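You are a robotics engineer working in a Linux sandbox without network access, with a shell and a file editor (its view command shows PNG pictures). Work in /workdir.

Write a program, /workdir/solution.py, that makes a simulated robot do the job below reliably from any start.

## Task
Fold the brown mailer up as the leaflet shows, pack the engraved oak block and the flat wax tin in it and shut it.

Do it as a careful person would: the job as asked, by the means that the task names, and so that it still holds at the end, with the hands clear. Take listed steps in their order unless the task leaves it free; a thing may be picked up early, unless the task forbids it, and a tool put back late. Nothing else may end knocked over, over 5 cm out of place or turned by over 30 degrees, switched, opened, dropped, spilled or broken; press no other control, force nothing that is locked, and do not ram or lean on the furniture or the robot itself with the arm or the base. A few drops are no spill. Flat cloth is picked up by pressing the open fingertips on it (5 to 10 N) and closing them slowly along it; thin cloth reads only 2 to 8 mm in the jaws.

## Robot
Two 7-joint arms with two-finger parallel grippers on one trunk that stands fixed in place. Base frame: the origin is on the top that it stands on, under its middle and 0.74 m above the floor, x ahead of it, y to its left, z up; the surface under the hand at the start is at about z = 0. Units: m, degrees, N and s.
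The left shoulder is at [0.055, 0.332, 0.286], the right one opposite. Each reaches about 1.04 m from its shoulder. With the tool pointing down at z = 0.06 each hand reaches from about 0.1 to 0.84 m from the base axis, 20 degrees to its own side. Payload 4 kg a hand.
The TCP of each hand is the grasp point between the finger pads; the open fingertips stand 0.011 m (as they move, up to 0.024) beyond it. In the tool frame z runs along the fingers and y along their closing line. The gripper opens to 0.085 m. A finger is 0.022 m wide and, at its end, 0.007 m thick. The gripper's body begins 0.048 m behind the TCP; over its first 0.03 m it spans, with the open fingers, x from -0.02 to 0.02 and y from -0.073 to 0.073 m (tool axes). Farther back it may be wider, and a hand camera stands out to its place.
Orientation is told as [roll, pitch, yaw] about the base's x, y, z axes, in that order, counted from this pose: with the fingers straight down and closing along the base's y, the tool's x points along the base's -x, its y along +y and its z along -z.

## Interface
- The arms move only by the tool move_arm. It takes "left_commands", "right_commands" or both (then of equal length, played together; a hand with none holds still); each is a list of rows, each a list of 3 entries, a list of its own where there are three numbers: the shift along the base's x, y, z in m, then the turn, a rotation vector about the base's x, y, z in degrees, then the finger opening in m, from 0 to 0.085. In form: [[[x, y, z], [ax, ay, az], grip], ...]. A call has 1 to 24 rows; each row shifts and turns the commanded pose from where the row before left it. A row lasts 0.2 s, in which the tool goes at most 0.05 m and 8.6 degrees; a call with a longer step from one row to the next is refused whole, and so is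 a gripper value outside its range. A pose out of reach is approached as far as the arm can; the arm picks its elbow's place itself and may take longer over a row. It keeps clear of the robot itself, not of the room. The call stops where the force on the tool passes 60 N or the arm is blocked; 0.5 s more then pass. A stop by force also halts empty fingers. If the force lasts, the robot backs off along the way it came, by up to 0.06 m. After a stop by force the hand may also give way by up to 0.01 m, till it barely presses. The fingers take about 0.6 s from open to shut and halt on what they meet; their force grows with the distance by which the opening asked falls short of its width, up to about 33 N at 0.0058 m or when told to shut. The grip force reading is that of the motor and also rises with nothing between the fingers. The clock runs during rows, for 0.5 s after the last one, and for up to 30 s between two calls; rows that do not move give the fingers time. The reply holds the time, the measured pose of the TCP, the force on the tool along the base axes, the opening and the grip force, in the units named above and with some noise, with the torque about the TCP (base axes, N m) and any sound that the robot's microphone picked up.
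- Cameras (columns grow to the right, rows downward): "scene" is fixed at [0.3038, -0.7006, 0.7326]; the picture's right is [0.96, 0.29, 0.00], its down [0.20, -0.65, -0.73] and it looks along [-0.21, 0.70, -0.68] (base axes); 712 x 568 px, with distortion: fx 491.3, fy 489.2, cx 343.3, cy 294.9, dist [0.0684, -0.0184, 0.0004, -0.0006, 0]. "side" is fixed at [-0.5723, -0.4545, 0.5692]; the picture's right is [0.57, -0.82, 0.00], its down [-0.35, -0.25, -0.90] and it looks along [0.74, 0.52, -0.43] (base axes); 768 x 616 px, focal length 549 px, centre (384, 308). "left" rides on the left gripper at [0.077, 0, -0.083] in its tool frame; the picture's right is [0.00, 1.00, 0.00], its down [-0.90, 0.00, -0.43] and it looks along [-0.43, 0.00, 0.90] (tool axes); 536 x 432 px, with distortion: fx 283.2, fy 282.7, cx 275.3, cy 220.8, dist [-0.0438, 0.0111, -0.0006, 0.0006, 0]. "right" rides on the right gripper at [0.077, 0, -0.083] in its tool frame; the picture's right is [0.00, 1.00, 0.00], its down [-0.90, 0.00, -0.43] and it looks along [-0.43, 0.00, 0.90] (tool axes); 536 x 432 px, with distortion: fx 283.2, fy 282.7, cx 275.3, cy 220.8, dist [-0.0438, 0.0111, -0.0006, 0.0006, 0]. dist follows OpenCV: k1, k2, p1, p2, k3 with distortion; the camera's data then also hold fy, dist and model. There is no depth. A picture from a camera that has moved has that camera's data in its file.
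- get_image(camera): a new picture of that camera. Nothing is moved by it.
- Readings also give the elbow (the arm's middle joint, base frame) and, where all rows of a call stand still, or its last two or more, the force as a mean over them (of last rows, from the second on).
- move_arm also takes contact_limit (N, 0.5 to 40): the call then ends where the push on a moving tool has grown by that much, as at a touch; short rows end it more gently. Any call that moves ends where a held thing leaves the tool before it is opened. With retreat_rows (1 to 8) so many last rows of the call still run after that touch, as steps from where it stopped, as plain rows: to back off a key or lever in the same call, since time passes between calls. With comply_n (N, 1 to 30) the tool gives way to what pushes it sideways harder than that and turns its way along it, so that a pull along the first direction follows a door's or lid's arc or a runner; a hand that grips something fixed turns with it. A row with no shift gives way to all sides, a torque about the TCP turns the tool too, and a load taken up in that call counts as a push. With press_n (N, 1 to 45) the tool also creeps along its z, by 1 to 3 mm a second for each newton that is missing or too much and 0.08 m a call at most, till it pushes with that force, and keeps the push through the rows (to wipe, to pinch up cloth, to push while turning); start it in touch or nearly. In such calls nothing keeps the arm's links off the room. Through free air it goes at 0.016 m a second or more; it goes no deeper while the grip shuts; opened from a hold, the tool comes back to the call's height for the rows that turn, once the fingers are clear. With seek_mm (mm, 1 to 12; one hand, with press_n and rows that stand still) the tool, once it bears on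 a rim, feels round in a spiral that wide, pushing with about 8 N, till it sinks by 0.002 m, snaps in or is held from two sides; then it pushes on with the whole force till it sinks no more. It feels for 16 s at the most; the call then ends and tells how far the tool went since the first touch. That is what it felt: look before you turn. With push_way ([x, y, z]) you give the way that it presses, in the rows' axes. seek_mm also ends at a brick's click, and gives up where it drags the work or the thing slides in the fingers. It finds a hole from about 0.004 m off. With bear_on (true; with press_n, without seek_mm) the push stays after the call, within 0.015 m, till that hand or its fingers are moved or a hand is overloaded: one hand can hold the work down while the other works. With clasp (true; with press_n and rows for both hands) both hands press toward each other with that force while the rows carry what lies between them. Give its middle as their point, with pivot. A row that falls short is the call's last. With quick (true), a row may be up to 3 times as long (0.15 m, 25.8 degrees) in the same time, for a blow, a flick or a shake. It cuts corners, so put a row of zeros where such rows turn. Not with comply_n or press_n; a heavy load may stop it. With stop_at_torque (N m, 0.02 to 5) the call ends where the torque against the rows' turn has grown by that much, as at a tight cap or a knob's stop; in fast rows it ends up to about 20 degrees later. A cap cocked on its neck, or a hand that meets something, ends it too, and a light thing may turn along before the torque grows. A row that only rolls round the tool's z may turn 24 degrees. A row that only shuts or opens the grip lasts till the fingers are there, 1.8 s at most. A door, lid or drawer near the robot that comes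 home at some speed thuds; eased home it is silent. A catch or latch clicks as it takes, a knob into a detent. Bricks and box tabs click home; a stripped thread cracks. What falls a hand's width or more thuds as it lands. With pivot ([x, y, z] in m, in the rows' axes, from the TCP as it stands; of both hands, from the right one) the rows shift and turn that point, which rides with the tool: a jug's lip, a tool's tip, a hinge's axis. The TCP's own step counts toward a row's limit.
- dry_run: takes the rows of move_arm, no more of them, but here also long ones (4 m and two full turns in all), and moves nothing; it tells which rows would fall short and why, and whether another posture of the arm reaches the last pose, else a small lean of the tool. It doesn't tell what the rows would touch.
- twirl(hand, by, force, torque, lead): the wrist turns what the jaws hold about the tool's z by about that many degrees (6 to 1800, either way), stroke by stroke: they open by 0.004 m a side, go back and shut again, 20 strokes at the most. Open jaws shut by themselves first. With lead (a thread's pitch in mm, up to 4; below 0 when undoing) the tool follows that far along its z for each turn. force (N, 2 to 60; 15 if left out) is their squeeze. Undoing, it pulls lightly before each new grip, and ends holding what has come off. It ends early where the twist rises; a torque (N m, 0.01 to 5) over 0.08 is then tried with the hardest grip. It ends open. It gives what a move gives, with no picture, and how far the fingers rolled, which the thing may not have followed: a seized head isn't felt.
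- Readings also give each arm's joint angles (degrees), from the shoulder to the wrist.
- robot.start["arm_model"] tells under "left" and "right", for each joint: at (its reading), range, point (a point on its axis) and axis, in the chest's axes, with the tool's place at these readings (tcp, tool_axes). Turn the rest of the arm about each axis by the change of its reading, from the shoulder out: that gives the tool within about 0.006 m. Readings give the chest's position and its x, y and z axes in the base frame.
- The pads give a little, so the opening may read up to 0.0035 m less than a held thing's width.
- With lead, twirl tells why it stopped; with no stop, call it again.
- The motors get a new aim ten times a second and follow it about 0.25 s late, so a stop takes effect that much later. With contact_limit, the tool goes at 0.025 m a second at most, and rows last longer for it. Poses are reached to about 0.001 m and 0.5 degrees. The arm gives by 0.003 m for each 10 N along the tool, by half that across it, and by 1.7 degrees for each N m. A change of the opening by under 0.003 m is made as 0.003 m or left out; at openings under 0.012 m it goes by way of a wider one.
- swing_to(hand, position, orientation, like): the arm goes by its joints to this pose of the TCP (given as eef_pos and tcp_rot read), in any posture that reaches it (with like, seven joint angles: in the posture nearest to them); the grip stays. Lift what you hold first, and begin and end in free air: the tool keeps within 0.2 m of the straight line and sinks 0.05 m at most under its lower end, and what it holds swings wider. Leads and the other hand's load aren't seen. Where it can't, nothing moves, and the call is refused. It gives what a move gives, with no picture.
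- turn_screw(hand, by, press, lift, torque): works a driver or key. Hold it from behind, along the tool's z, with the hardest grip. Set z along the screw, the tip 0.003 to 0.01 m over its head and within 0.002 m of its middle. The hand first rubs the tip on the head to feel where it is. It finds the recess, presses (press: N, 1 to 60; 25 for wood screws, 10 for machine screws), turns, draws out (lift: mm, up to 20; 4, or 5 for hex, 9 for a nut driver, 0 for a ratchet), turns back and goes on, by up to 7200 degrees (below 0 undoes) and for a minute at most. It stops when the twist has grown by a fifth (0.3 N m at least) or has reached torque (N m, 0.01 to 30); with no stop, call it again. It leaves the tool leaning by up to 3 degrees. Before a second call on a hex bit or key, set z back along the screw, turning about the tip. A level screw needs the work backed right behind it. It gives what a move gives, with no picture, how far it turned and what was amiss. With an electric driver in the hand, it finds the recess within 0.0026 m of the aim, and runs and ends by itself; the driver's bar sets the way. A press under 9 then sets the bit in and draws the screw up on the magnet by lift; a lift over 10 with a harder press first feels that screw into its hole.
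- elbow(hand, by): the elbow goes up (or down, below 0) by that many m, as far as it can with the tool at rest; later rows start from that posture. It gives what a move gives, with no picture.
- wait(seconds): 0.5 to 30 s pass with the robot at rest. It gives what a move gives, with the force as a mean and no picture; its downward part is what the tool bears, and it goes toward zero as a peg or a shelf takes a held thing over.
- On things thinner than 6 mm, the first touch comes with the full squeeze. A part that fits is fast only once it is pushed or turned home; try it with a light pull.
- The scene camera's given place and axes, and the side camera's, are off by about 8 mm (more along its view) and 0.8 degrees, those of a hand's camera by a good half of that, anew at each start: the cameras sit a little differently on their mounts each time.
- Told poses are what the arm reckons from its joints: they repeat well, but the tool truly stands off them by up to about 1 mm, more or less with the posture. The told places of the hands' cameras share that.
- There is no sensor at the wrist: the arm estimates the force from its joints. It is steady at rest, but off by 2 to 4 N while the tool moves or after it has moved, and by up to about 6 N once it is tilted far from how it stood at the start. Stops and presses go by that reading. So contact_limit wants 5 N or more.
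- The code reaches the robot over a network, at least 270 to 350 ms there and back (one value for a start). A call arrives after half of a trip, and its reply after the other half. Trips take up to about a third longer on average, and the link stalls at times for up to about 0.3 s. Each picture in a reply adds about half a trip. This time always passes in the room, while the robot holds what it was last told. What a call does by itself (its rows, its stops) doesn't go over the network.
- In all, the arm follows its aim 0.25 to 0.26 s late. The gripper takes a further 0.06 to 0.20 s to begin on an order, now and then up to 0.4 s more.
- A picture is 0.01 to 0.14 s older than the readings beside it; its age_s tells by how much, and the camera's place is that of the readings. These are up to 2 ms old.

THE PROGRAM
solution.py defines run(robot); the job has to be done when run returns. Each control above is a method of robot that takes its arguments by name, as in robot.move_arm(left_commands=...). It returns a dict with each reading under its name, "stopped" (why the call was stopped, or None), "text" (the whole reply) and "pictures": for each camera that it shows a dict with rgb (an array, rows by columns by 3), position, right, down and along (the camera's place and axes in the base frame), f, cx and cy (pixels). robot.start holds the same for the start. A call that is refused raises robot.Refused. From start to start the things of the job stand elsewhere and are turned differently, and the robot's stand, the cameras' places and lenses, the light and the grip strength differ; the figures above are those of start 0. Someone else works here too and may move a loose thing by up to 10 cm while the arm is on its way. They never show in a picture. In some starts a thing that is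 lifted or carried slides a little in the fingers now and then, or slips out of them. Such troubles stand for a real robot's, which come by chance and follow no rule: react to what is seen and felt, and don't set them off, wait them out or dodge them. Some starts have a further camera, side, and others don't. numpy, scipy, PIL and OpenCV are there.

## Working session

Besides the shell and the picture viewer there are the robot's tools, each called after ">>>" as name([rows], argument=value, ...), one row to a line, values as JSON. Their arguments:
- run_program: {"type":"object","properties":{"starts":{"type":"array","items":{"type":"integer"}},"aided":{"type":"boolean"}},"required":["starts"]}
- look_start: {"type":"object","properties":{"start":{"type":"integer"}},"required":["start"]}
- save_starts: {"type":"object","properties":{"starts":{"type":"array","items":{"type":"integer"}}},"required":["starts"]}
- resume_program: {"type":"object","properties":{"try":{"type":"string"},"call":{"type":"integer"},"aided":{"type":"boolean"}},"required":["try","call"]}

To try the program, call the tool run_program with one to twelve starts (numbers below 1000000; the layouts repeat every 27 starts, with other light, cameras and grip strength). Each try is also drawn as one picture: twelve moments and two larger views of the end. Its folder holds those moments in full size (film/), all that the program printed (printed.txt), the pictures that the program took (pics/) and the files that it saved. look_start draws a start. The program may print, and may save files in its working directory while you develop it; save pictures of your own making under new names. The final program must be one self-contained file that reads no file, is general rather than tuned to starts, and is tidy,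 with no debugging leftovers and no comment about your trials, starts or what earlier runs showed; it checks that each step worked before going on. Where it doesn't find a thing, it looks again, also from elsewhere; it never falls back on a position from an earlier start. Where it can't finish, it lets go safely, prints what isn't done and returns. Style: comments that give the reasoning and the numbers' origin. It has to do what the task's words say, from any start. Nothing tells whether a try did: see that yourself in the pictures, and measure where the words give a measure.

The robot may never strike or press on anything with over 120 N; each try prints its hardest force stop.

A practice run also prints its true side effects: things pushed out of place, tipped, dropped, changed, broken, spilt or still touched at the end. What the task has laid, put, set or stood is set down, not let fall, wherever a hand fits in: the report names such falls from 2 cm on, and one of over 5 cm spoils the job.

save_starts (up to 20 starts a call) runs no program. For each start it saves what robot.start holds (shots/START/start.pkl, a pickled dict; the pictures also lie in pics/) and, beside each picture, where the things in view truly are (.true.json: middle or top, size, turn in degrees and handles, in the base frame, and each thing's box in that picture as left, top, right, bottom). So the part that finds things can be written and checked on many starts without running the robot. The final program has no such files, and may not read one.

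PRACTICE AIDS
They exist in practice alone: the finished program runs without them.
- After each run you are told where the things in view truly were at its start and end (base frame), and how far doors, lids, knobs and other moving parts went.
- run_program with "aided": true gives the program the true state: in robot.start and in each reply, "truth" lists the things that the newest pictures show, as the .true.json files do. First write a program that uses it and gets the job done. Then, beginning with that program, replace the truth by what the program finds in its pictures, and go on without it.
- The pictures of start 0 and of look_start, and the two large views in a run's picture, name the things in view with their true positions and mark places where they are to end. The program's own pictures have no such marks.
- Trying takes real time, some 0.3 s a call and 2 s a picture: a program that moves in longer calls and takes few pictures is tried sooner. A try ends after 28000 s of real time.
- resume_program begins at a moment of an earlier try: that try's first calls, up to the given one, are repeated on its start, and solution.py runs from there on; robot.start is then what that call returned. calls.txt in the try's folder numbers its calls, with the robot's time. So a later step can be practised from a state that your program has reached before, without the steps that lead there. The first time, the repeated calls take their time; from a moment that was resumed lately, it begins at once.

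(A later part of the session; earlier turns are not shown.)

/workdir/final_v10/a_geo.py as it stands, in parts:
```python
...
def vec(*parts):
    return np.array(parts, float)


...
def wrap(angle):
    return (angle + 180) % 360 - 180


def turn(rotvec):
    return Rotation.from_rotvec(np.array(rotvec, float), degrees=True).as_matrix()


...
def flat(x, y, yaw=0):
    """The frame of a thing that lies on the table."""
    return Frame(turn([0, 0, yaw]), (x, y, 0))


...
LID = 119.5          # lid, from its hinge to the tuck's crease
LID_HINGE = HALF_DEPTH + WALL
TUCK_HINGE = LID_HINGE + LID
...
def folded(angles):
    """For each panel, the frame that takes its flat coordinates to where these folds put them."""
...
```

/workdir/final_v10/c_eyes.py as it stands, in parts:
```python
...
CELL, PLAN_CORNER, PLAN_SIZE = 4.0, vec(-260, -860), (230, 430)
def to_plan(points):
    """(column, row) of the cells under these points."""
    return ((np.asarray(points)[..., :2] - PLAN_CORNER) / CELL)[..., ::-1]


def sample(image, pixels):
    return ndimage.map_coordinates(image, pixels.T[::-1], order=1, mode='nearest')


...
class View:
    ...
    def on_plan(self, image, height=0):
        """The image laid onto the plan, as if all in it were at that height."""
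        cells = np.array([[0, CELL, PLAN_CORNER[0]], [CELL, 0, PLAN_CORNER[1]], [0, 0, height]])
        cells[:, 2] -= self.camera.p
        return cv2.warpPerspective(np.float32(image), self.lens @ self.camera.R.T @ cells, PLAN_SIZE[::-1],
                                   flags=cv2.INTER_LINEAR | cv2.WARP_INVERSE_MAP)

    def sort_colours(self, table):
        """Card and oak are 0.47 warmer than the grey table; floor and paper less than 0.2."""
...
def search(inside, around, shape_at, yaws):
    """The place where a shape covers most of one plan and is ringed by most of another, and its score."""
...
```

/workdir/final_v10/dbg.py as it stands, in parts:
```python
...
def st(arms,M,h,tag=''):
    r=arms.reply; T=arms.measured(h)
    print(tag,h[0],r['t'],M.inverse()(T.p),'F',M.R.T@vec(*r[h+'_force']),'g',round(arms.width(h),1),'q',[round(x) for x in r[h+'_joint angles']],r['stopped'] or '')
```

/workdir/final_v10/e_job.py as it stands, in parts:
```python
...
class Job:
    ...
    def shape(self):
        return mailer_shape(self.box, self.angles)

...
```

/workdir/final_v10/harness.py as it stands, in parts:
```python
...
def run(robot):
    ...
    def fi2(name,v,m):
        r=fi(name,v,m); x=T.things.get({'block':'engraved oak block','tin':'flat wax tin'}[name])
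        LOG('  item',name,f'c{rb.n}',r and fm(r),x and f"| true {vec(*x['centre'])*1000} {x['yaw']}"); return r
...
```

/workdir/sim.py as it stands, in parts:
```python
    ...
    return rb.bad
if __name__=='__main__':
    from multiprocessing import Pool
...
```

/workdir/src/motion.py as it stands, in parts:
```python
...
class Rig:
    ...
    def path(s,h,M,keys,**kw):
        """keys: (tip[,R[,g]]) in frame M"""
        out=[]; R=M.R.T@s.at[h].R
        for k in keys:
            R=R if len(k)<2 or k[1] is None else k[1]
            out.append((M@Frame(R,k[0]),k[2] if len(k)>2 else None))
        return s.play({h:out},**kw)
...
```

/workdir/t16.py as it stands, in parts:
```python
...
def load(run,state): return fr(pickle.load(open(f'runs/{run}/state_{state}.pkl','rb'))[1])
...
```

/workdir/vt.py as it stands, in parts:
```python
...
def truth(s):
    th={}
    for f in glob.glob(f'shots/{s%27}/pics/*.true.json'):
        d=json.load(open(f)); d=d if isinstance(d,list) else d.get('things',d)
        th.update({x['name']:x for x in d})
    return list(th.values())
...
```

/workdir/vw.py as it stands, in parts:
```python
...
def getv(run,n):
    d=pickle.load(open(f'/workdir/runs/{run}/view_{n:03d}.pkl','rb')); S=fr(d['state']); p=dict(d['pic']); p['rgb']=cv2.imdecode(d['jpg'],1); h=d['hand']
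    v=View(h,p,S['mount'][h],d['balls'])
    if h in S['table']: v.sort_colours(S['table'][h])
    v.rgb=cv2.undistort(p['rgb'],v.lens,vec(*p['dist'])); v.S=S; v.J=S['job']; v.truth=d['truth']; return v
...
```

```bash
cd /workdir; head -20 runs/095_start146/log.txt | cut -c1-170; cat vw.py | head -30; ls runs/095_start146/view_* | head -30 | xargs -n1 basename | tr '\n' ' '; python3 - <<'E'
import glob,cv2,pickle,numpy as np
T=[]
for f in sorted(glob.glob('/workdir/runs/095_start146/view_*.pkl'))[8:25]:
    d=pickle.load(open(f,'rb')); im=cv2.imdecode(d['jpg'],1)[...,::-1].copy(); im=cv2.resize(im,(402,324)); cv2.putText(im,f[-7:-4]+d['hand'],(3,16),0,0.55,(0,255,255),2); T.append(im)
T=T[:16]
while len(T)%4: T.append(0*T[0])
cv2.imwrite('/tmp/a.png',np.vstack([np.hstack(T[i:i+4]) for i in range(0,len(T),4)]))
E
```

```text
== 0 find the mailer, the block and the tin call 0 t 0.0
  item block c17 (334.5,82.7,127.1) | true [335.  81.  10.] 127.0
  item tin c17 (57.7,-542.5,-1.8) | true [  59. -544.   10.] 21.0
 found c17 t55 (143.3,-117.2,-15.2)  | err(-1.7,1.2,-0.2) true 
== 1 move the block and the tin out of the way call 17 t 54.8
 >park c17 block
  item block c22 (335.2,81.0,126.7) | true [335.  81.  10.] 127.0
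   call 26 move_arm: stopped in row 8 (right hand): the held thing left the tool; the commanded pose is now the measured one []
!! trouble at call 29 
 look  0s  c36 t117 (143.3,-115.5,-15.2)  | err(-1.8,3.1,-0.2) true 
  item block c53 None | true [308. -17.  13.] 110.0
  item block c66 None | true [308. -17.  13.] 110.0
!! trouble at call 66 
 look  0s  c70 t233 (143.2,-115.2,-15.2)  | err(-1.9,3.4,-0.2) true 
  item block c87 None | true [308. -17.  13.] 110.0
  item block c100 None | true [308. -17.  13.] 110.0
!! trouble at call 100 
 look  0s  c104 t348 (143.1,-115.6,-15.2)  | err(-1.9,3.0,-0.2) true 
  item block c121 None | true [308. -17.  13.] 110.0
  item block c134 None | true [308. -17.  13.] 110.0
import pickle,json,sys,glob,re
for f in('a_geo','b_arms','c_eyes','d_plan','e_job','dbg'): exec(open(f'/workdir/final/{f}.py').read())
fr=lambda x:Frame(np.array(x[1]),x[2]) if isinstance(x,tuple) and len(x)==3 and isinstance(x[0],str) else {k:fr(v) for k,v in x.items()} if isinstance(x,dict) else x
def getv(run,n):
    d=pickle.load(open(f'/workdir/runs/{run}/view_{n:03d}.pkl','rb')); S=fr(d['state']); p=dict(d['pic']); p['rgb']=cv2.imdecode(d['jpg'],1); h=d['hand']
    v=View(h,p,S['mount'][h],d['balls'])
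    if h in S['table']: v.sort_colours(S['table'][h])
    v.rgb=cv2.undistort(p['rgb'],v.lens,vec(*p['dist'])); v.S=S; v.J=S['job']; v.truth=d['truth']; return v
def draw(v,*shapes):
    im=v.rgb[...,::-1].copy(); im[~v.clear]=im[~v.clear]//2
    c,_=cv2.findContours(np.uint8(v.masks['brown']),cv2.RETR_LIST,cv2.CHAIN_APPROX_NONE); cv2.drawContours(im,c,-1,(0,255,255),1)
    for shape,col in zip(shapes,((255,0,255),(0,255,0))):
      for slab,frame in shape:
        px=v.pixels(frame(slab.corners)); cv2.polylines(im,[np.int32(px[slab.faces[1]])],True,col,1)
    return im
def calls(run,pat):
    return [int(re.search(r' c(\d+) t',l)[1]) for l in open(f'/workdir/runs/{run}/log.txt') if re.search(pat,l) and l.startswith(' look')]
def fa(A,keys=None): return ' '.join(f"{''.join(w[0] for w in k.split()) if ' ' in k else k[0]}={A[k]:.0f}" for k in (keys or A) if k in A and (keys or abs(A[k])>4))
view_004.pkl view_005.pkl view_008.pkl view_009.pkl view_012.pkl view_013.pkl view_016.pkl view_017.pkl view_022.pkl view_035.pkl view_036.pkl view_040.pkl view_041.pkl view_044.pkl view_045.pkl view_048.pkl view_049.pkl view_052.pkl view_053.pkl view_057.pkl view_058.pkl view_061.pkl view_062.pkl view_065.pkl view_066.pkl view_069.pkl view_070.pkl view_074.pkl view_075.pkl view_078.pkl 
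```

View /tmp/a.png

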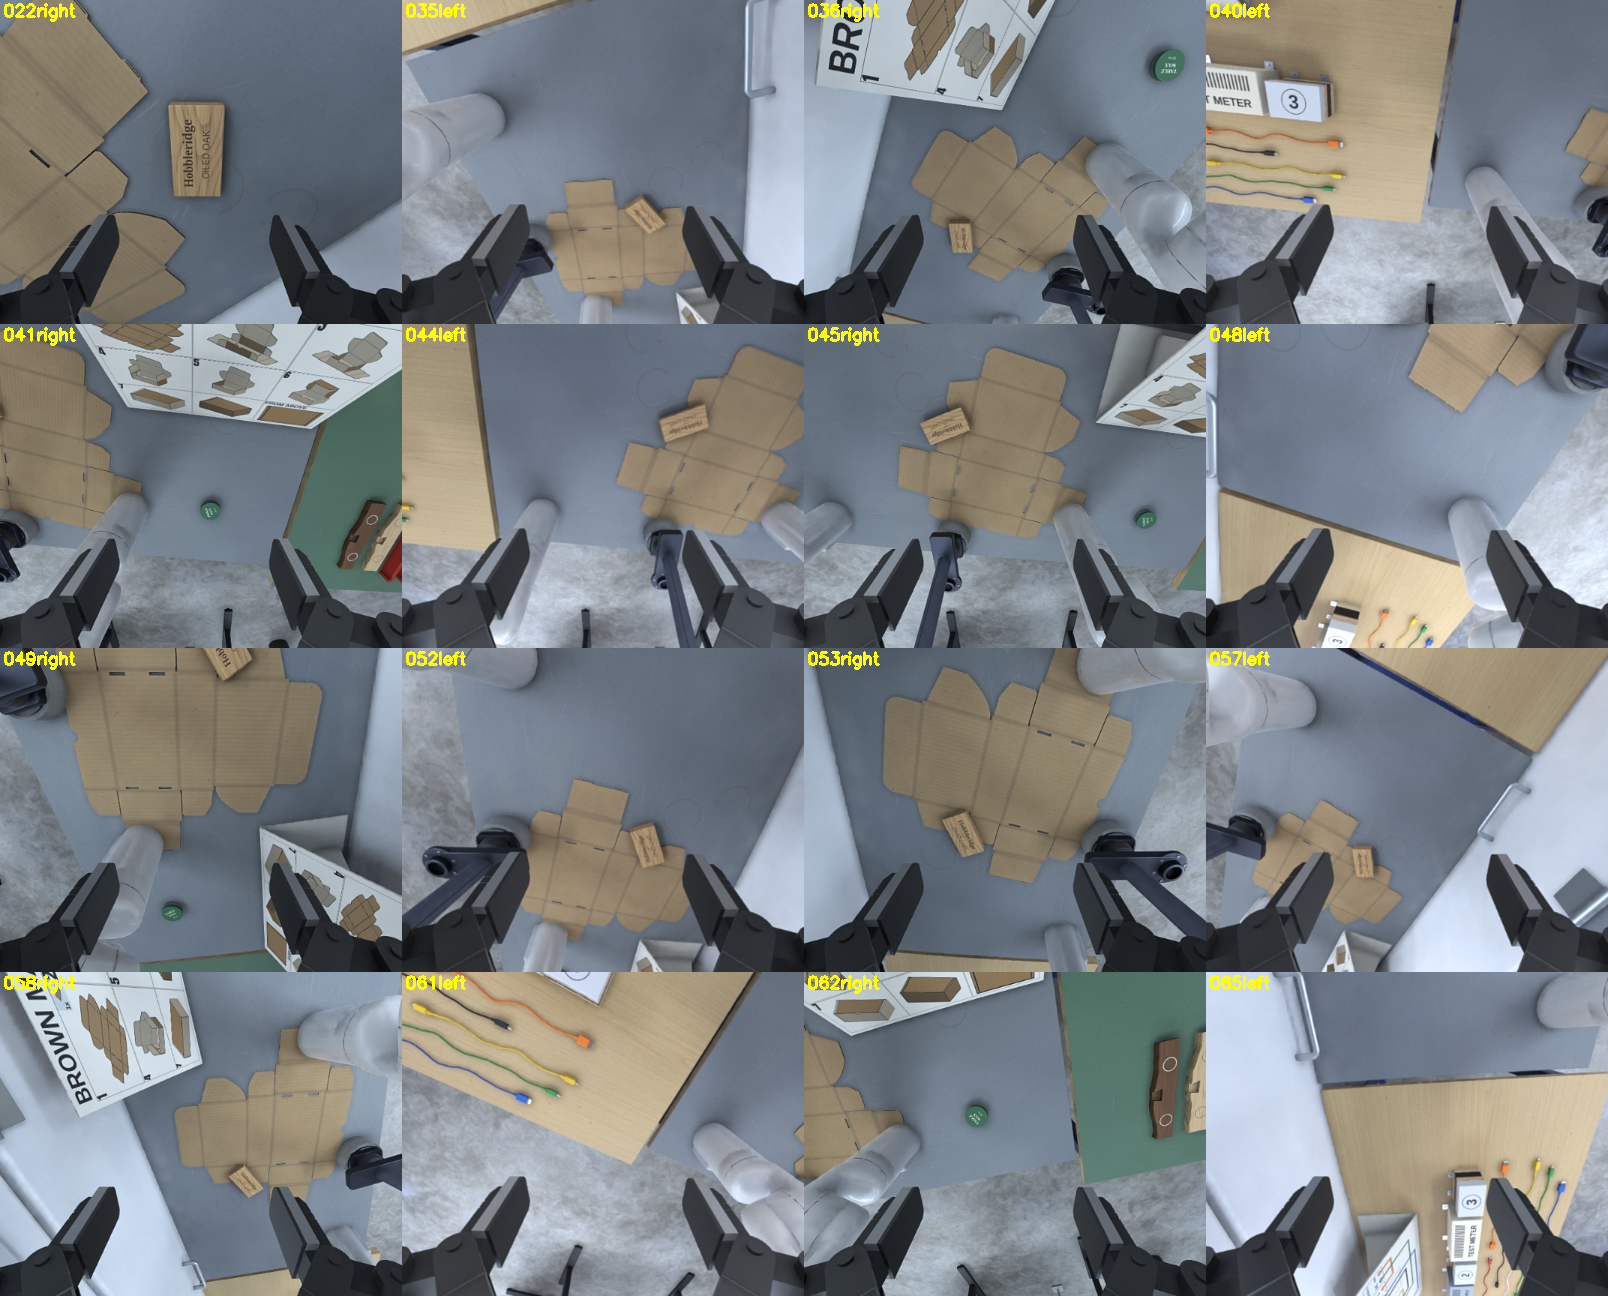

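```bash
cd /workdir; for s in 153 154; do grep -A40 "== 9 " runs/095_start$s/log.txt | grep "item\|left the tool\|==\|!!" | head -12 | cut -c1-120; done; grep -A14 "== 3 " runs/095_start153/log.txt | cut -c1-200; grep -A8 "== 11 " runs/095_start109/log.txt | cut -c1-200; for d in runs/09[25]_*; do grep -A8 "== 11 " $d/log.txt | grep "look l " | head -1 | cut -c1-150; done
```

```text
== 9 pack the block call 302 t 846.8
  item block c315 (274.0,481.9,44.9) | true [274. 484.  10.] 45.0
!! trouble at call 318 
  item block c343 (313.4,477.7,44.9) | true [314. 477.  10.] 45.0
  item block c348 (313.5,475.4,45.6) | true [314. 477.  10.] 45.0
== 10 pack the tin call 360 t 1026.6
  item tin c364 (161.3,565.4,-1.2) | true [161. 568.  10.] -125.0
== 11 stand the lid upright call 377 t 1083.9
== 12 crease the wings call 395 t 1145.2
== 13 crease the tuck call 421 t 1217.0
== 14 stand the lid upright again call 444 t 1279.4
== 15 lower the lid with its wings inside call 455 t 1323.6
== 9 pack the block call 278 t 764.0
  item block c291 (242.6,512.1,90.6) | true [244. 514.  10.] 90.0
== 10 pack the tin call 304 t 838.8
  item tin c308 (272.5,-467.8,0.2) | true [ 272. -467.   10.] -162.0
   call 312 move_arm: stopped in row 18 (right hand): the held thing left the tool; the commanded pose is now the measur
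!! trouble at call 313 
  item tin c336 (244.7,-245.3,0.4) | true [ 245. -244.   10.] -96.0
  item tin c341 (243.9,-244.9,0.3) | true [ 245. -244.   10.] -96.0
== 11 stand the lid upright call 355 t 1017.1
== 12 crease the wings call 373 t 1079.1
== 13 crease the tuck call 399 t 1152.5
== 14 stand the lid upright again call 422 t 1214.9
== 3 raise the back wall call 83 t 250.7
 >pinch c83 right [-61.4  25.    5. ] 90
 look rl 0s  c87 t260 (214.6,82.2,-7.5) front=74 | err(-0.3,-3.5,0.5) true front=73
 >carry c90 (150.0,130.0,27.0)
 >lift_lid c91
 look l 0s  c94 t287 (149.2,131.6,27.0) front=90 | err(0.4,-1.8,-0.0) true front=90
   call 96 move_arm: stopped in row 5 (left hand): the force on the tool changed by as much as was asked; the commanded pose now li []
!! trouble at call 105 
 look  0s [front=78|front=90] [lid=18|lid=14] c112 t340 (149.4,132.2,26.9) front=78 lid=18 | err(-2.9,-2.1,-0.1) true lid=14 tuck=12
 >pinch c112 right [-61.4  25.    5. ] 90
 look rl 0s  c116 t351 (149.0,131.5,26.8) front=77 lid=17 | err(-3.3,-2.7,-0.2) true front=73
 >carry c119 (150.0,130.0,27.0)
 look l 1s [back=72 lid=6 tuck=0|back=75 lid=2 tuck=12] c150 t456 (222.0,-49.1,-0.0) front=90 back=72 lid=6 | err(1.2,-3.7,-0.0) true back=75 lid=2 front=90
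== 4 crease the back wall call 150 t 456.0
 >carry c150 (150.0,130.0,27.0)
== 11 stand the lid upright call 333 t 919.3
 >pinch c333 right [-61.4 -55.   35. ] 90
 look rl 0s  c337 t929 (227.9,19.6,0.0) lid=-37 | err(2.1,2.6,0.0) true 
 >carry c340 (212.0,55.0,0.0)
 look l 0s  c343 t940 (212.0,54.6,-0.0) lid=-38 | err(0.2,2.4,-0.0) true 
 look l 0s [lid=1|lid=-3] c351 t980 (212.0,54.4,-0.0) lid=1 | err(0.3,1.6,-0.0) true lid=-3 back=91
== 12 crease the wings call 351 t 980.1
 >carry c352 (222.0,20.0,0.0)
 look  0s  c360 t999 (223.5,19.8,-0.1) lid=1 | err(1.5,1.9,-0.1) true 
 look l 0s  c379 t1081 (212.0,56.0,-0.0) lid=-39 | err(0.2,0.2,-0.0) true 
 look l 0s  c332 t912 (212.0,54.9,0.0) lid=-37 | err(0.2,2.9,0.0) true 
 look l 0s  c347 t940 (212.0,55.2,0.0) lid=-37 | err(0.2,-1.2,0.0) true 
 look l 0s  c330 t917 (212.0,55.6,0.0) lid=-37 | err(0.2,-2.4,0.0) true 
 look l 0s  c382 t1057 (212.0,53.8,0.0) lid=-37 | err(-0.8,-3.8,0.0) true 
 look l 0s  c332 t921 (212.0,55.5,0.0) lid=-38 | err(-0.6,-1.5,0.0) true 
 look l 0s  c314 t847 (212.0,56.0,-0.0) lid=-39 | err(0.6,-0.0,-0.0) true 
 look l 0s  c329 t904 (212.0,55.6,-0.0) lid=-37 | err(0.6,-1.2,-0.0) true 
 look l 0s  c408 t1180 (212.0,55.5,0.0) lid=-38 | err(-0.6,-1.5,0.0) true 
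 look l 0s  c364 t1016 (212.0,53.9,-0.0) lid=-39 | err(0.2,1.5,-0.0) true 
 look l 0s  c347 t957 (212.0,55.2,-0.0) lid=-38 | err(-0.4,-2.4,-0.0) true 
 look l 0s  c360 t990 (212.0,54.9,-0.0) lid=-39 | err(-0.8,0.9,-0.0) true 
 look l 0s  c343 t940 (212.0,54.6,-0.0) lid=-38 | err(0.2,2.4,-0.0) true 
 look l 0s  c329 t893 (212.0,54.4,-0.0) lid=-39 | err(-0.6,-2.2,-0.0) true 
 look l 0s  c333 t900 (212.0,55.0,-0.0) lid=-39 | err(-0.4,2.4,-0.0) true 
 look l 0s  c331 t916 (212.0,55.9,-0.0) lid=-40 | err(0.4,-3.1,-0.0) true 
 look l 0s  c350 t961 (212.0,55.6,-0.0) lid=-38 | err(0.6,0.8,-0.0) true 
 look l 0s  c348 t981 (212.0,55.4,-0.0) lid=-39 | err(-0.8,0.6,-0.0) true 
 look l 0s  c331 t899 (212.0,56.5,0.0) lid=-36 | err(0.2,2.1,0.0) true 
 look l 0s  c346 t956 (212.0,54.8,0.0) lid=-38 | err(-0.2,1.0,0.0) true 
 look l 0s  c317 t880 (212.0,54.3,-0.0) lid=-37 | err(0.2,-1.9,-0.0) true 
 look l 0s  c387 t1105 (212.0,54.1,0.0) lid=-39 | err(0.6,-3.5,0.0) true 
 look l 0s  c365 t1038 (212.0,55.7,-0.0) lid=-39 | err(0.4,-2.9,-0.0) true 
```

```bash
cd /workdir; cat > /tmp/m1.py <<'E'
exec(open('/workdir/vw.py').read())
for d in sorted(glob.glob('/workdir/runs/09[25]_*')):
    L=open(d+'/log.txt').read().split('== 11 ')
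    if len(L)<2: continue
    l=[x for x in L[1].split('\n') if x.startswith(' look l ')][0]; n=int(re.search(r' c(\d+) t',l)[1]); est=int(re.search(r'lid=(-?\d+)',l)[1])
    x=pickle.load(open(f'{d}/view_{n:03d}.pkl','rb')); A=x['truth'][1]; J=x['state']['job']['angles']
    key=folded({'back':J['back'],'lid':min(est-6,-10)})['lid']((LID_HINGE+LID+63,60,0))+(11,0,-22)
    end=folded(A)['tuck']((TUCK_HINGE+63,60,0))
    print(d[-12:],est,J.get('tuck'),'true',A['back'],A['lid'],A['tuck'],'gap u',round(key[0]+8-11-end[0]),'below',round(end[2]-key[2]))
E
python3 /tmp/m1.py
```

```text
/092_start28 -39 0 true 89.2 -40.4 13.8 gap u 35 below 44
/092_start29 -37 15 true 89.3 -40.4 14.3 gap u 31 below 40
/092_start31 -37 0 true 89.3 -39.9 -0.5 gap u 19 below 31
/092_start32 -37 0 true 89.4 -39.8 -0.4 gap u 20 below 32
/092_start35 -37 0 true 89.4 -39.7 -0.4 gap u 20 below 32
/092_start47 -38 0 true 89.2 -40.2 -0.5 gap u 20 below 33
/092_start49 -39 15 true 89.3 -40.5 14.3 gap u 35 below 44
/092_start53 -37 0 true 89.3 -39.4 -0.5 gap u 21 below 32
/092_start60 -38 0 true 89.3 -39.9 14.0 gap u 34 below 43
/092_start64 -39 0 true 89.3 -41.1 -0.5 gap u 21 below 33
/092_start66 -38 15 true 89.3 -40.1 13.5 gap u 34 below 42
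/092_start75 -39 15 true 89.3 -40.6 13.9 gap u 35 below 44
095_start109 -38 0 true 89.3 -40.5 -0.2 gap u 20 below 33
095_start125 -39 15 true 89.2 -41.1 14.1 gap u 33 below 43
095_start137 -39 15 true 89.3 -40.1 14.1 gap u 36 below 45
095_start138 -40 15 true 89.3 -41.6 13.6 gap u 34 below 44
095_start141 -38 0 true 89.3 -40.9 14.4 gap u 32 below 41
095_start142 -39 15 true 89.3 -41.1 13.6 gap u 33 below 43
095_start145 -36 15 true 89.3 -39.2 -0.5 gap u 19 below 30
095_start149 -38 0 true 89.3 -40.0 -0.6 gap u 21 below 33
095_start150 -37 0 true 89.3 -40.5 -0.5 gap u 18 below 30
095_start153 -39 0 true 89.3 -40.7 10.8 gap u 32 below 42
095_start154 -39 15 true 89.3 -40.6 13.9 gap u 35 below 44
```

```bash
cd /workdir; cat > /tmp/m2.py <<'E'
exec(open('/workdir/vw.py').read())
import os
D='/workdir/runs/093_start109/pics/'
print(json.load(open(D+'397_left.json')).keys())
T=[]
for n in (397,406,422,431):
    j=json.load(open(D+f'{n}_left.json')); im=cv2.imread(D+f'{n}_left.png'); T.append(cv2.resize(im[200:432,200:440],None,fx=2,fy=2,interpolation=cv2.INTER_CUBIC))
cv2.imwrite('/tmp/a.png',np.hstack(T))
E
python3 /tmp/m2.py; ls runs/093_start109/film; grep -n "" runs/093_start109/calls.txt | sed -n 345,375p | cut -d: -f2 | tr '\n' ';'
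```

```text
dict_keys(['position', 'right', 'down', 'along', 'f', 'cx', 'cy', 'fy', 'dist', 'model', 'age_s'])
00_0s.png
01_40s.png
02_91s.png
03_130s.png
04_207s.png
05_300s.png
06_481s.png
07_666s.png
08_880s.png
09_1044s.png
10_1225s.png
11_1361s.png
345 945.4 s move_arm;346 946.8 s swing_to;347 947.1 s get_image;348 949.7 s move_arm;349 961.9 s swing_to;350 966.7 s move_arm;351 970.5 s wait;352 972.9 s move_arm;353 974.5 s move_arm;354 986.3 s swing_to;355 986.6 s get_image;356 988.4 s move_arm;357 992.8 s move_arm;358 996.2 s swing_to;359 997.6 s move_arm;360 1003.7 s swing_to;361 1004.0 s get_image;362 1004.5 s get_image;363 1010.9 s swing_to;364 1013.9 s swing_to;365 1014.2 s get_image;366 1014.7 s get_image;367 1016.2 s move_arm;368 1019.6 s move_arm;369 1021.2 s move_arm;370 1023.6 s move_arm;371 1023.9 s get_image;372 1025.8 s move_arm;373 1038.2 s swing_to;374 1043.6 s move_arm;375 1047.4 s wait;
```

View /tmp/a.png

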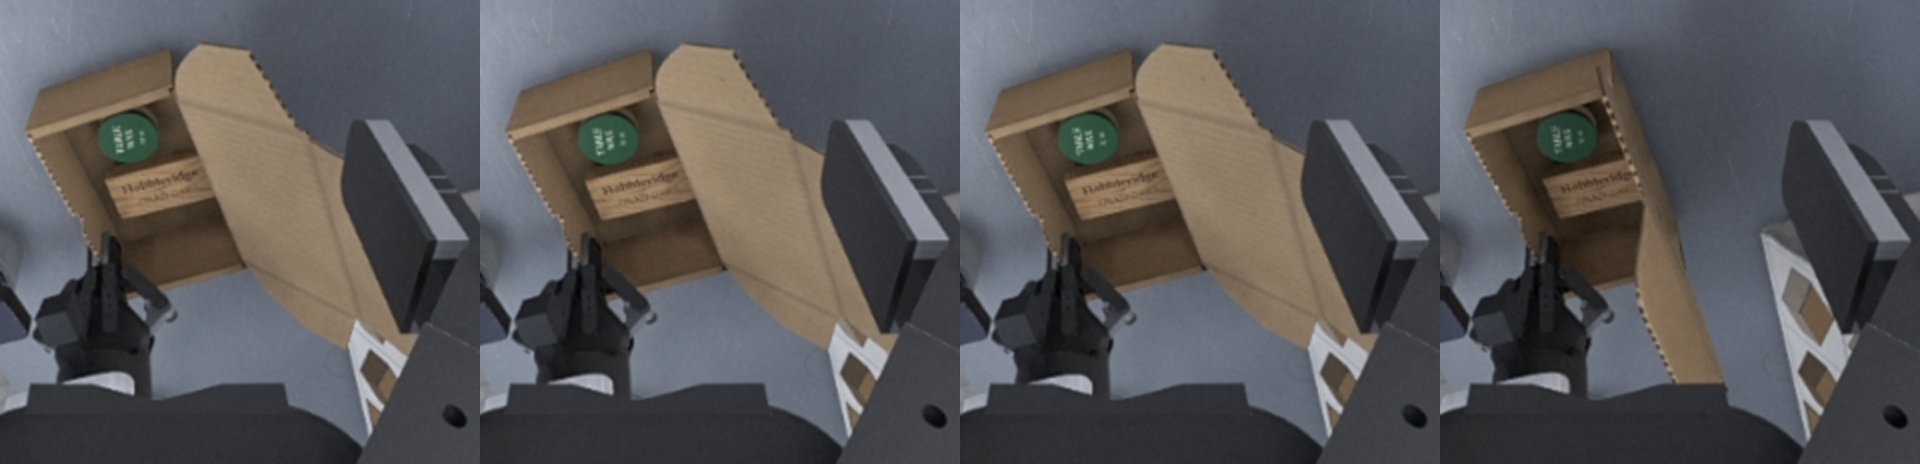

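```bash
cd /workdir; cat > /tmp/m3.py <<'E'
exec(open('/workdir/vw.py').read())
import time,os
Z=2
def fine(v,image,height):
    c=CELL/Z; cells=np.array([[0,c,PLAN_CORNER[0]],[c,0,PLAN_CORNER[1]],[0,0,height]]); cells[:,2]-=v.camera.p
    return cv2.warpPerspective(np.float32(image),v.lens@v.camera.R.T@cells,(PLAN_SIZE[1]*Z,PLAN_SIZE[0]*Z),flags=cv2.INTER_LINEAR|cv2.WARP_INVERSE_MAP)
G=lambda a,s:cv2.GaussianBlur(a,(0,0),s)
def grain(views,s1,s2,floor,height=20.5):
    tot=seen=0
    for v in views:
        light=np.log(G(np.float32(v.rgb[...,1]),0.9)+6)
        m=fine(v,v.clear&v.masks['brown'],height)>0.5; L=fine(v,light,height); m=np.float32(m)
        d=m*(G(L*m,s1)/(G(m,s1)+1e-3)-G(L*m,s2)/(G(m,s2)+1e-3))
        tot=tot+d; seen=seen+(fine(v,v.clear,height)>0.5)
    return np.float32(tot/np.maximum(seen,1))
def face(plan,place):
    u,w=np.meshgrid(np.arange(-23,24)*2.,np.arange(-11,12)*2.,indexing='ij')
    P=place(np.stack([u,w,0*u],-1).reshape(-1,3)); return sample(plan,to_plan(P)*Z).reshape(u.shape)
def match(plan,F,floor):
    best=[]; F=F-F.mean(); pad=np.pad(F,((4,4),(16,16))); M=np.pad(np.ones_like(F),((4,4),(16,16)))
    S=np.full(plan.shape,-1.,np.float32); Y=np.zeros(plan.shape)
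    for yaw in range(0,360,4):
        A=cv2.getRotationMatrix2D((27,27),yaw,1); t,m=(cv2.warpAffine(np.float32(x),A,(55,55)) for x in(pad,M))
        s=cv2.filter2D(plan,-1,t/np.linalg.norm(t),borderType=0)/np.sqrt(np.maximum(cv2.filter2D(plan*plan,-1,m,borderType=0),0)+floor*(t*t).sum())
        Y[s>S]=yaw; S=np.maximum(S,s)
    return S,Y
def report(tag,views,F,truth,par):
    S,Y=match(grain(views,*par),F,par[2]); c=np.unravel_index(S.argmax(),S.shape); p=PLAN_CORNER+vec(*c)*CELL/Z
    X,Yy=np.meshgrid(*(PLAN_CORNER[i]+CELL/Z*np.arange(S.shape[i]) for i in(0,1)),indexing='ij'); near=np.hypot(X-truth[0],Yy-truth[1])<14
    return f'{tag} true {S[near].max():.2f} false {S[np.hypot(X-truth[0],Yy-truth[1])>60].max():.2f} err {np.linalg.norm(p-truth[:2]):.0f} {wrap(2*(Y[c]-truth[2]))/2:.0f}'
def tr(v): x=v.truth[2]['engraved oak block']; return vec(*vec(*x['centre'][:2])*1000,x['yaw'])
def one(a):
    run,par=a; log=open(f'/workdir/runs/{run}/log.txt').read(); ns=sorted(int(f[-7:-4]) for f in glob.glob(f'/workdir/runs/{run}/view_*.pkl'))
    m=[x for x in re.findall(r'item block c(\d+) \(([-\d.]+),([-\d.]+),([-\d.]+)\)',log)][1]
    h=getv(run,int(m[0])); F=face(grain([h],*par),flat(*map(float,m[1:]))); out=[run[-8:]]
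    vs=[getv(run,n) for n in ns[:8]]
    for v in vs: v.camera=v.told@h.S['mount'][v.hand]; v.sort_colours(h.S['table'][v.hand])
    out.append(report('table',vs,F,tr(vs[-1]),par))
    if '146' in run:
        vs=[getv(run,n) for n in ns if 40<=n<=53]; out.append(report('blank',vs,F,tr(vs[-1]),par))
        vs=[getv(run,n) for n in (35,36)]; out.append(report('watch',vs,F,tr(vs[-1]),par))
    else:
        c=int(re.search(r'== 11 .* call (\d+)',log)[1]); k=[n for n in ns if n>c][:2]; vs=[getv(run,n) for n in k]
        out.append(report('box1',vs[:1],F,tr(vs[0]),par)); out.append(report('boxfar',vs[1:],F,tr(vs[0]),par))
    return ' | '.join(out)
if __name__=='__main__':
    from multiprocessing import Pool
    par=tuple(map(float,sys.argv[1:4])); runs=['095_start146']+[os.path.basename(d) for d in sorted(glob.glob('/workdir/runs/095_*')) if '146' not in d][:int(sys.argv[4])]
    t=time.time()
    with Pool(2) as p: print('\n'.join(p.map(one,[(r,par) for r in runs])))
    print(time.time()-t)
E
python3 /tmp/m3.py 0.7 3 0.1 7; python3 /tmp/m3.py 1 4 0.1 7
```

```text
start146 | table true 0.85 false 0.71 err 1 1 | blank true 0.80 false 0.70 err 1 -2 | watch true 0.71 false 0.63 err 1 -2
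start109 | table true 0.81 false 0.68 err 3 -1 | box1 true 0.73 false 0.60 err 3 0 | boxfar true 0.65 false 0.63 err 3 0
start125 | table true 0.78 false 0.65 err 3 1 | box1 true 0.76 false 0.59 err 4 0 | boxfar true 0.64 false 0.65 err 38 4
start137 | table true 0.77 false 0.66 err 7 0 | box1 true 0.77 false 0.57 err 3 0 | boxfar true 0.73 false 0.60 err 1 0
start138 | table true 0.79 false 0.67 err 2 2 | box1 true 0.74 false 0.58 err 2 0 | boxfar true 0.70 false 0.63 err 5 0
start141 | table true 0.83 false 0.67 err 3 -1 | box1 true 0.78 false 0.61 err 3 0 | boxfar true 0.62 false 0.62 err 40 4
start142 | table true 0.83 false 0.69 err 2 0 | box1 true 0.79 false 0.56 err 1 0 | boxfar true 0.71 false 0.66 err 1 0
start145 | table true 0.82 false 0.61 err 4 -2 | box1 true 0.82 false 0.57 err 3 0 | boxfar true 0.80 false 0.62 err 1 0
38.27686953544617
start146 | table true 0.85 false 0.72 err 3 1 | blank true 0.79 false 0.71 err 1 -2 | watch true 0.72 false 0.68 err 3 -2
start109 | table true 0.81 false 0.71 err 3 -1 | box1 true 0.70 false 0.62 err 5 0 | boxfar true 0.62 false 0.66 err 44 4
start125 | table true 0.76 false 0.68 err 3 1 | box1 true 0.73 false 0.63 err 4 0 | boxfar true 0.64 false 0.63 err 39 4
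start137 | table true 0.76 false 0.70 err 7 0 | box1 true 0.70 false 0.57 err 4 0 | boxfar true 0.71 false 0.65 err 1 0
start138 | table true 0.78 false 0.70 err 2 2 | box1 true 0.70 false 0.61 err 2 0 | boxfar true 0.66 false 0.66 err 91 -88
start141 | table true 0.83 false 0.69 err 3 -1 | box1 true 0.73 false 0.63 err 3 0 | boxfar true 0.60 false 0.65 err 95 -88
start142 | table true 0.83 false 0.70 err 2 0 | box1 true 0.74 false 0.60 err 1 0 | boxfar true 0.67 false 0.68 err 42 4
start145 | table true 0.82 false 0.64 err 4 2 | box1 true 0.79 false 0.63 err 3 0 | boxfar true 0.77 false 0.64 err 1 0
38.49790930747986
```

```bash
cd /workdir; cat > /tmp/m4.py <<'E'
exec(open('/tmp/m3.py').read().split("if __name__")[0])
run='095_start146'; h=getv(run,22); par=(0.5,2.5,0.1)
a=grain([h],*par); vs=[getv(run,n) for n in (40,41,44,45,48,49,52,53)]; b=grain(vs,*par)
vs=[getv('095_start109',n) for n in (336,337)]; c=grain(vs[:1],*par)
F=face(a,flat(335.2,81,126.7))
sh=lambda x,k:cv2.resize(np.uint8(np.clip(128+x*700,0,255)),None,fx=k,fy=k,interpolation=cv2.INTER_NEAREST)
im=np.hstack([sh(a[150:400,330:530],3),sh(b[150:400,230:530],3),sh(c[150:400,360:510],3)]); im[:47*4,:23*4]=sh(F,4); cv2.imwrite('/tmp/a.png',im)
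E
python3 /tmp/m4.py
```

```text
(no output)
```

View /tmp/a.png

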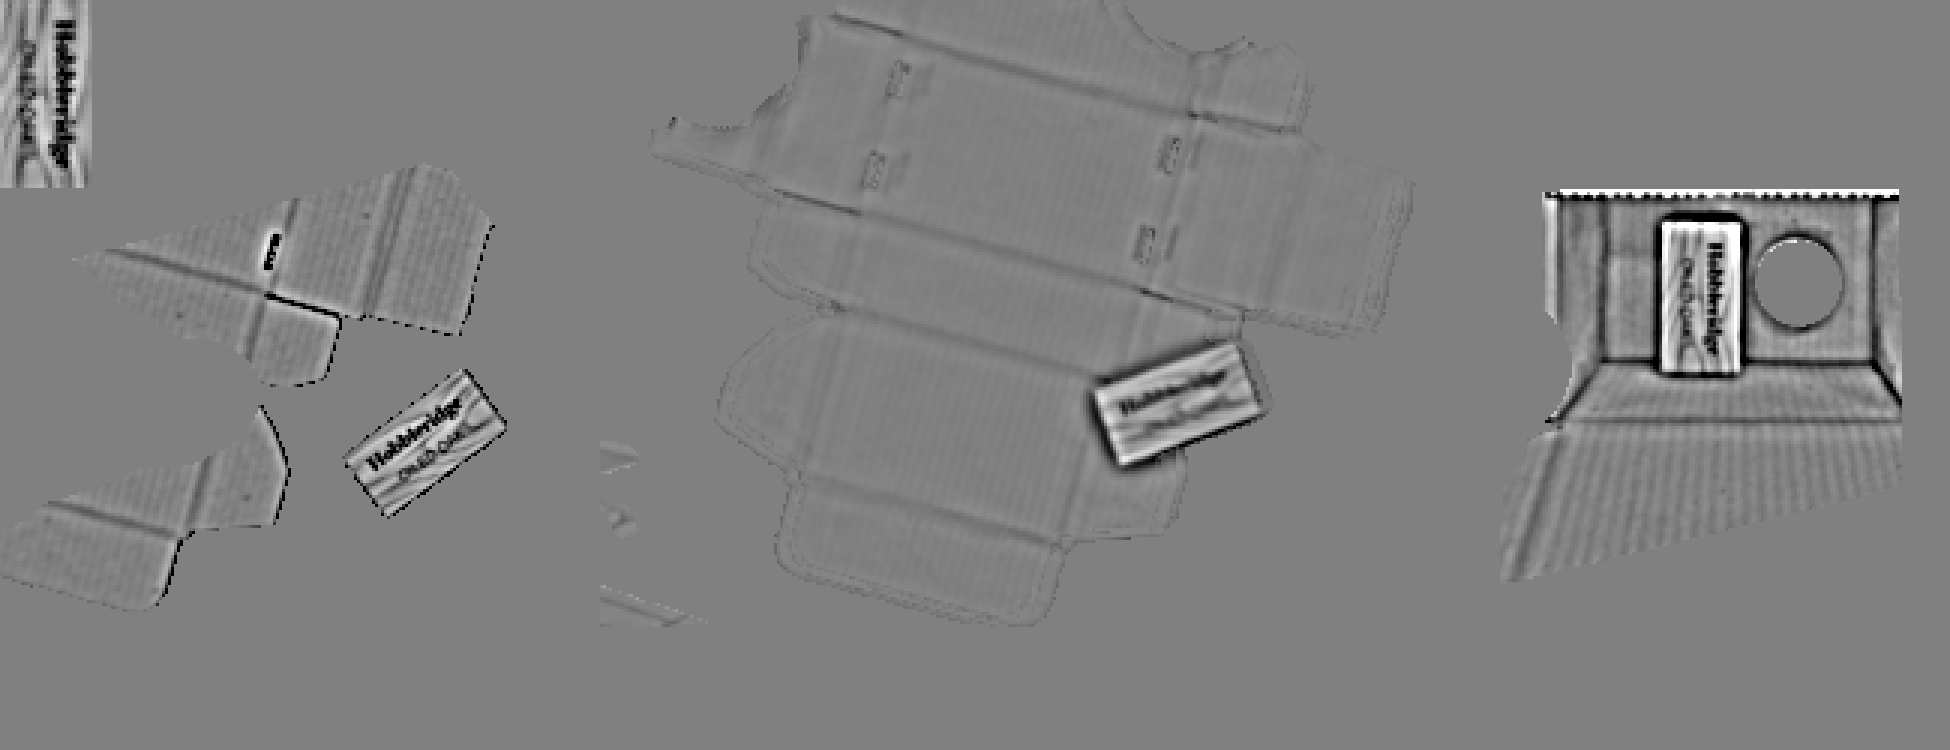

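```bash
cd /workdir; cat > /tmp/m5.py <<'E'
exec(open('/workdir/vw.py').read())
import time,os
G=lambda a,s:cv2.GaussianBlur(a,(0,0),s)
def plans(views,hp):
    seen=np.maximum(.5,sum(v.on_plan(v.clear,20.5) for v in views)); R=B=0
    for v in views:
        L=np.log(G(np.float32(v.rgb[...,1]),0.9)+6); R=R+v.on_plan(v.clear*(L-G(L,hp)),20.5); B=B+v.on_plan(v.clear&v.masks['brown'],20.5)
    return np.float32(R/seen),np.float32(B/seen)
def rimscore(R,B,sig):
    cells=CELL*np.mgrid[-17:18,-17:18].transpose(1,2,0); S=np.full(R.shape,-9.); Y=0*S
    for yaw in range(0,180,4):
        u,v=(cells@turn([0,0,yaw])[:2,:2]).transpose(2,0,1); st=[]
        for off,along in ((u-50,abs(v)-26),(-u-50,abs(v)-26),(v-26,abs(u)-50),(-v-26,abs(u)-50)):
            k=-off*np.exp(-off**2/2/sig**2)*(along<-4); st.append(cv2.filter2D(R,-1,k/abs(k).sum()*2))
        body=(abs(u)<46)&(abs(v)<22); s=np.min(st,0)+np.minimum(0,cv2.filter2D(B,-1,body/body.sum())-0.95)
        Y[s>S]=yaw; S=np.maximum(S,s)
    return S,Y
X,Yy=np.meshgrid(*(PLAN_CORNER[i]+CELL*np.arange(PLAN_SIZE[i]) for i in(0,1)),indexing='ij')
def report(tag,views,truth,par):
    S,Y=rimscore(*plans(views,par[0]),par[1]); c=np.unravel_index(S.argmax(),S.shape); p=PLAN_CORNER+vec(*c)*CELL
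    d=np.hypot(X-truth[0],Yy-truth[1]); Sf=np.where(d>60,S,-9); f=np.unravel_index(Sf.argmax(),S.shape)
    return f'{tag} {S[d<14].max():.2f}/{Sf.max():.2f}@{X[f]:.0f},{Yy[f]:.0f} e{np.linalg.norm(p-truth[:2]):.0f},{wrap(2*(Y[c]-truth[2]))/2:.0f}'
def tr(v): x=v.truth[2]['engraved oak block']; return vec(*vec(*x['centre'][:2])*1000,x['yaw'])
def one(a):
    run,par=a; log=open(f'/workdir/runs/{run}/log.txt').read(); ns=sorted(int(f[-7:-4]) for f in glob.glob(f'/workdir/runs/{run}/view_*.pkl'))
    m=[x for x in re.findall(r'item block c(\d+) \(([-\d.]+),([-\d.]+),([-\d.]+)\)',log)][1]
    h=getv(run,int(m[0])); out=[run[-3:]]
    vs=[getv(run,n) for n in ns[:8]]
    for v in vs: v.camera=v.told@h.S['mount'][v.hand]; v.sort_colours(h.S['table'][v.hand])
    out.append(report('table',vs,tr(vs[-1]),par)); out.append(report('hover',[h],tr(h),par))
    if '146' in run:
        vs=[getv(run,n) for n in ns if 40<=n<=53]; out.append(report('blank',vs,tr(vs[-1]),par))
        vs=[getv(run,n) for n in (35,36)]; out.append(report('watch',vs,tr(vs[-1]),par))
    else:
        c=int(re.search(r'== 11 .* call (\d+)',log)[1]); k=[n for n in ns if n>c][:2]; vs=[getv(run,n) for n in k]
        out.append(report('box',vs[:1],tr(vs[0]),par)); out.append(report('far',vs[1:],tr(vs[0]),par))
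    return ' | '.join(out)
if __name__=='__main__':
    from multiprocessing import Pool
    par=tuple(map(float,sys.argv[1:3])); runs=['095_start146']+[os.path.basename(d) for d in sorted(glob.glob('/workdir/runs/095_*')) if '146' not in d][:int(sys.argv[3])]
    t=time.time()
    with Pool(2) as p: print('\n'.join(p.map(one,[(r,par) for r in runs])))
    print(time.time()-t)
E
python3 /tmp/m5.py 8 3 11; python3 /tmp/m5.py 8 4.5 4
```

```text
146 | table 0.23/0.02@396,844 e3,1 | hover 0.15/0.01@412,-144 e3,-3 | blank 0.26/0.02@220,728 e1,2 | watch 0.20/0.02@352,-60 e5,2
109 | table 0.21/0.08@68,-836 e1,-1 | hover 0.20/-0.00@388,148 e5,-1 | box 0.24/0.04@288,56 e1,-4 | far 0.08/0.04@224,-92 e14,-32
125 | table 0.19/0.06@76,-744 e4,5 | hover 0.13/0.03@200,24 e4,5 | box 0.18/0.04@280,60 e4,-4 | far 0.06/0.06@216,-92 e18,-28
137 | table 0.10/0.13@72,-728 e1366,52 | hover 0.18/-0.51@76,684 e4,0 | box 0.14/0.02@280,52 e6,-4 | far 0.06/0.03@168,12 e16,-32
138 | table 0.19/0.07@232,828 e2,-2 | hover 0.13/-0.05@208,-308 e2,-2 | box 0.22/0.04@280,56 e1,-4 | far 0.05/0.05@212,-96 e18,-32
141 | table 0.18/0.12@68,-728 e3,3 | hover 0.19/-0.54@260,624 e3,-1 | box 0.20/0.04@284,56 e2,-4 | far 0.07/0.07@220,-96 e21,-32
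142 | table 0.19/0.03@396,840 e4,0 | hover 0.18/0.01@108,96 e2,0 | box 0.16/0.03@276,56 e4,-4 | far 0.05/0.05@216,-92 e14,-32
145 | table 0.18/0.13@228,828 e2,2 | hover 0.08/0.02@160,-240 e2,-6 | box 0.24/0.03@280,56 e3,0 | far 0.07/0.05@212,-92 e18,-32
149 | table 0.22/0.04@48,-664 e2,2 | hover 0.17/0.01@124,28 e2,-2 | box 0.19/0.05@224,-72 e1,-4 | far 0.06/0.06@212,-100 e15,-28
150 | table 0.17/0.09@360,812 e3,-2 | hover 0.12/0.02@28,-712 e3,-2 | box 0.17/0.04@232,-72 e1,4 | far 0.07/0.04@224,-88 e15,-32
153 | table 0.24/0.07@80,-740 e2,2 | hover 0.25/0.02@140,156 e2,2 | box 0.23/0.04@284,56 e3,0 | far 0.07/0.05@220,-96 e19,-28
154 | table 0.21/0.08@80,-744 e3,4 | hover 0.21/0.02@164,288 e1,0 | box 0.34/0.03@224,-80 e2,3 | far 0.08/0.05@212,-96 e19,-29
27.651810884475708
146 | table 0.24/0.03@396,840 e3,1 | hover 0.15/0.01@248,0 e3,-3 | blank 0.27/0.03@396,840 e1,2 | watch 0.23/0.02@208,-8 e5,-2
109 | table 0.22/0.12@68,-828 e1,-1 | hover 0.14/0.00@388,144 e5,-1 | box 0.18/0.04@288,56 e1,-4 | far 0.08/0.06@224,-92 e14,-32
125 | table 0.21/0.12@76,-744 e4,5 | hover 0.14/0.04@204,28 e2,1 | box 0.17/0.03@276,64 e4,-4 | far 0.07/0.07@216,-92 e18,-28
137 | table 0.12/0.17@72,-728 e1366,52 | hover 0.15/-0.51@76,684 e4,0 | box 0.12/0.03@224,-76 e6,-4 | far 0.08/0.04@168,8 e16,-32
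138 | table 0.20/0.10@364,816 e2,-2 | hover 0.10/-0.05@208,-308 e2,-2 | box 0.17/0.04@276,56 e1,-4 | far 0.06/0.05@236,-92 e23,-28
13.745560884475708
```

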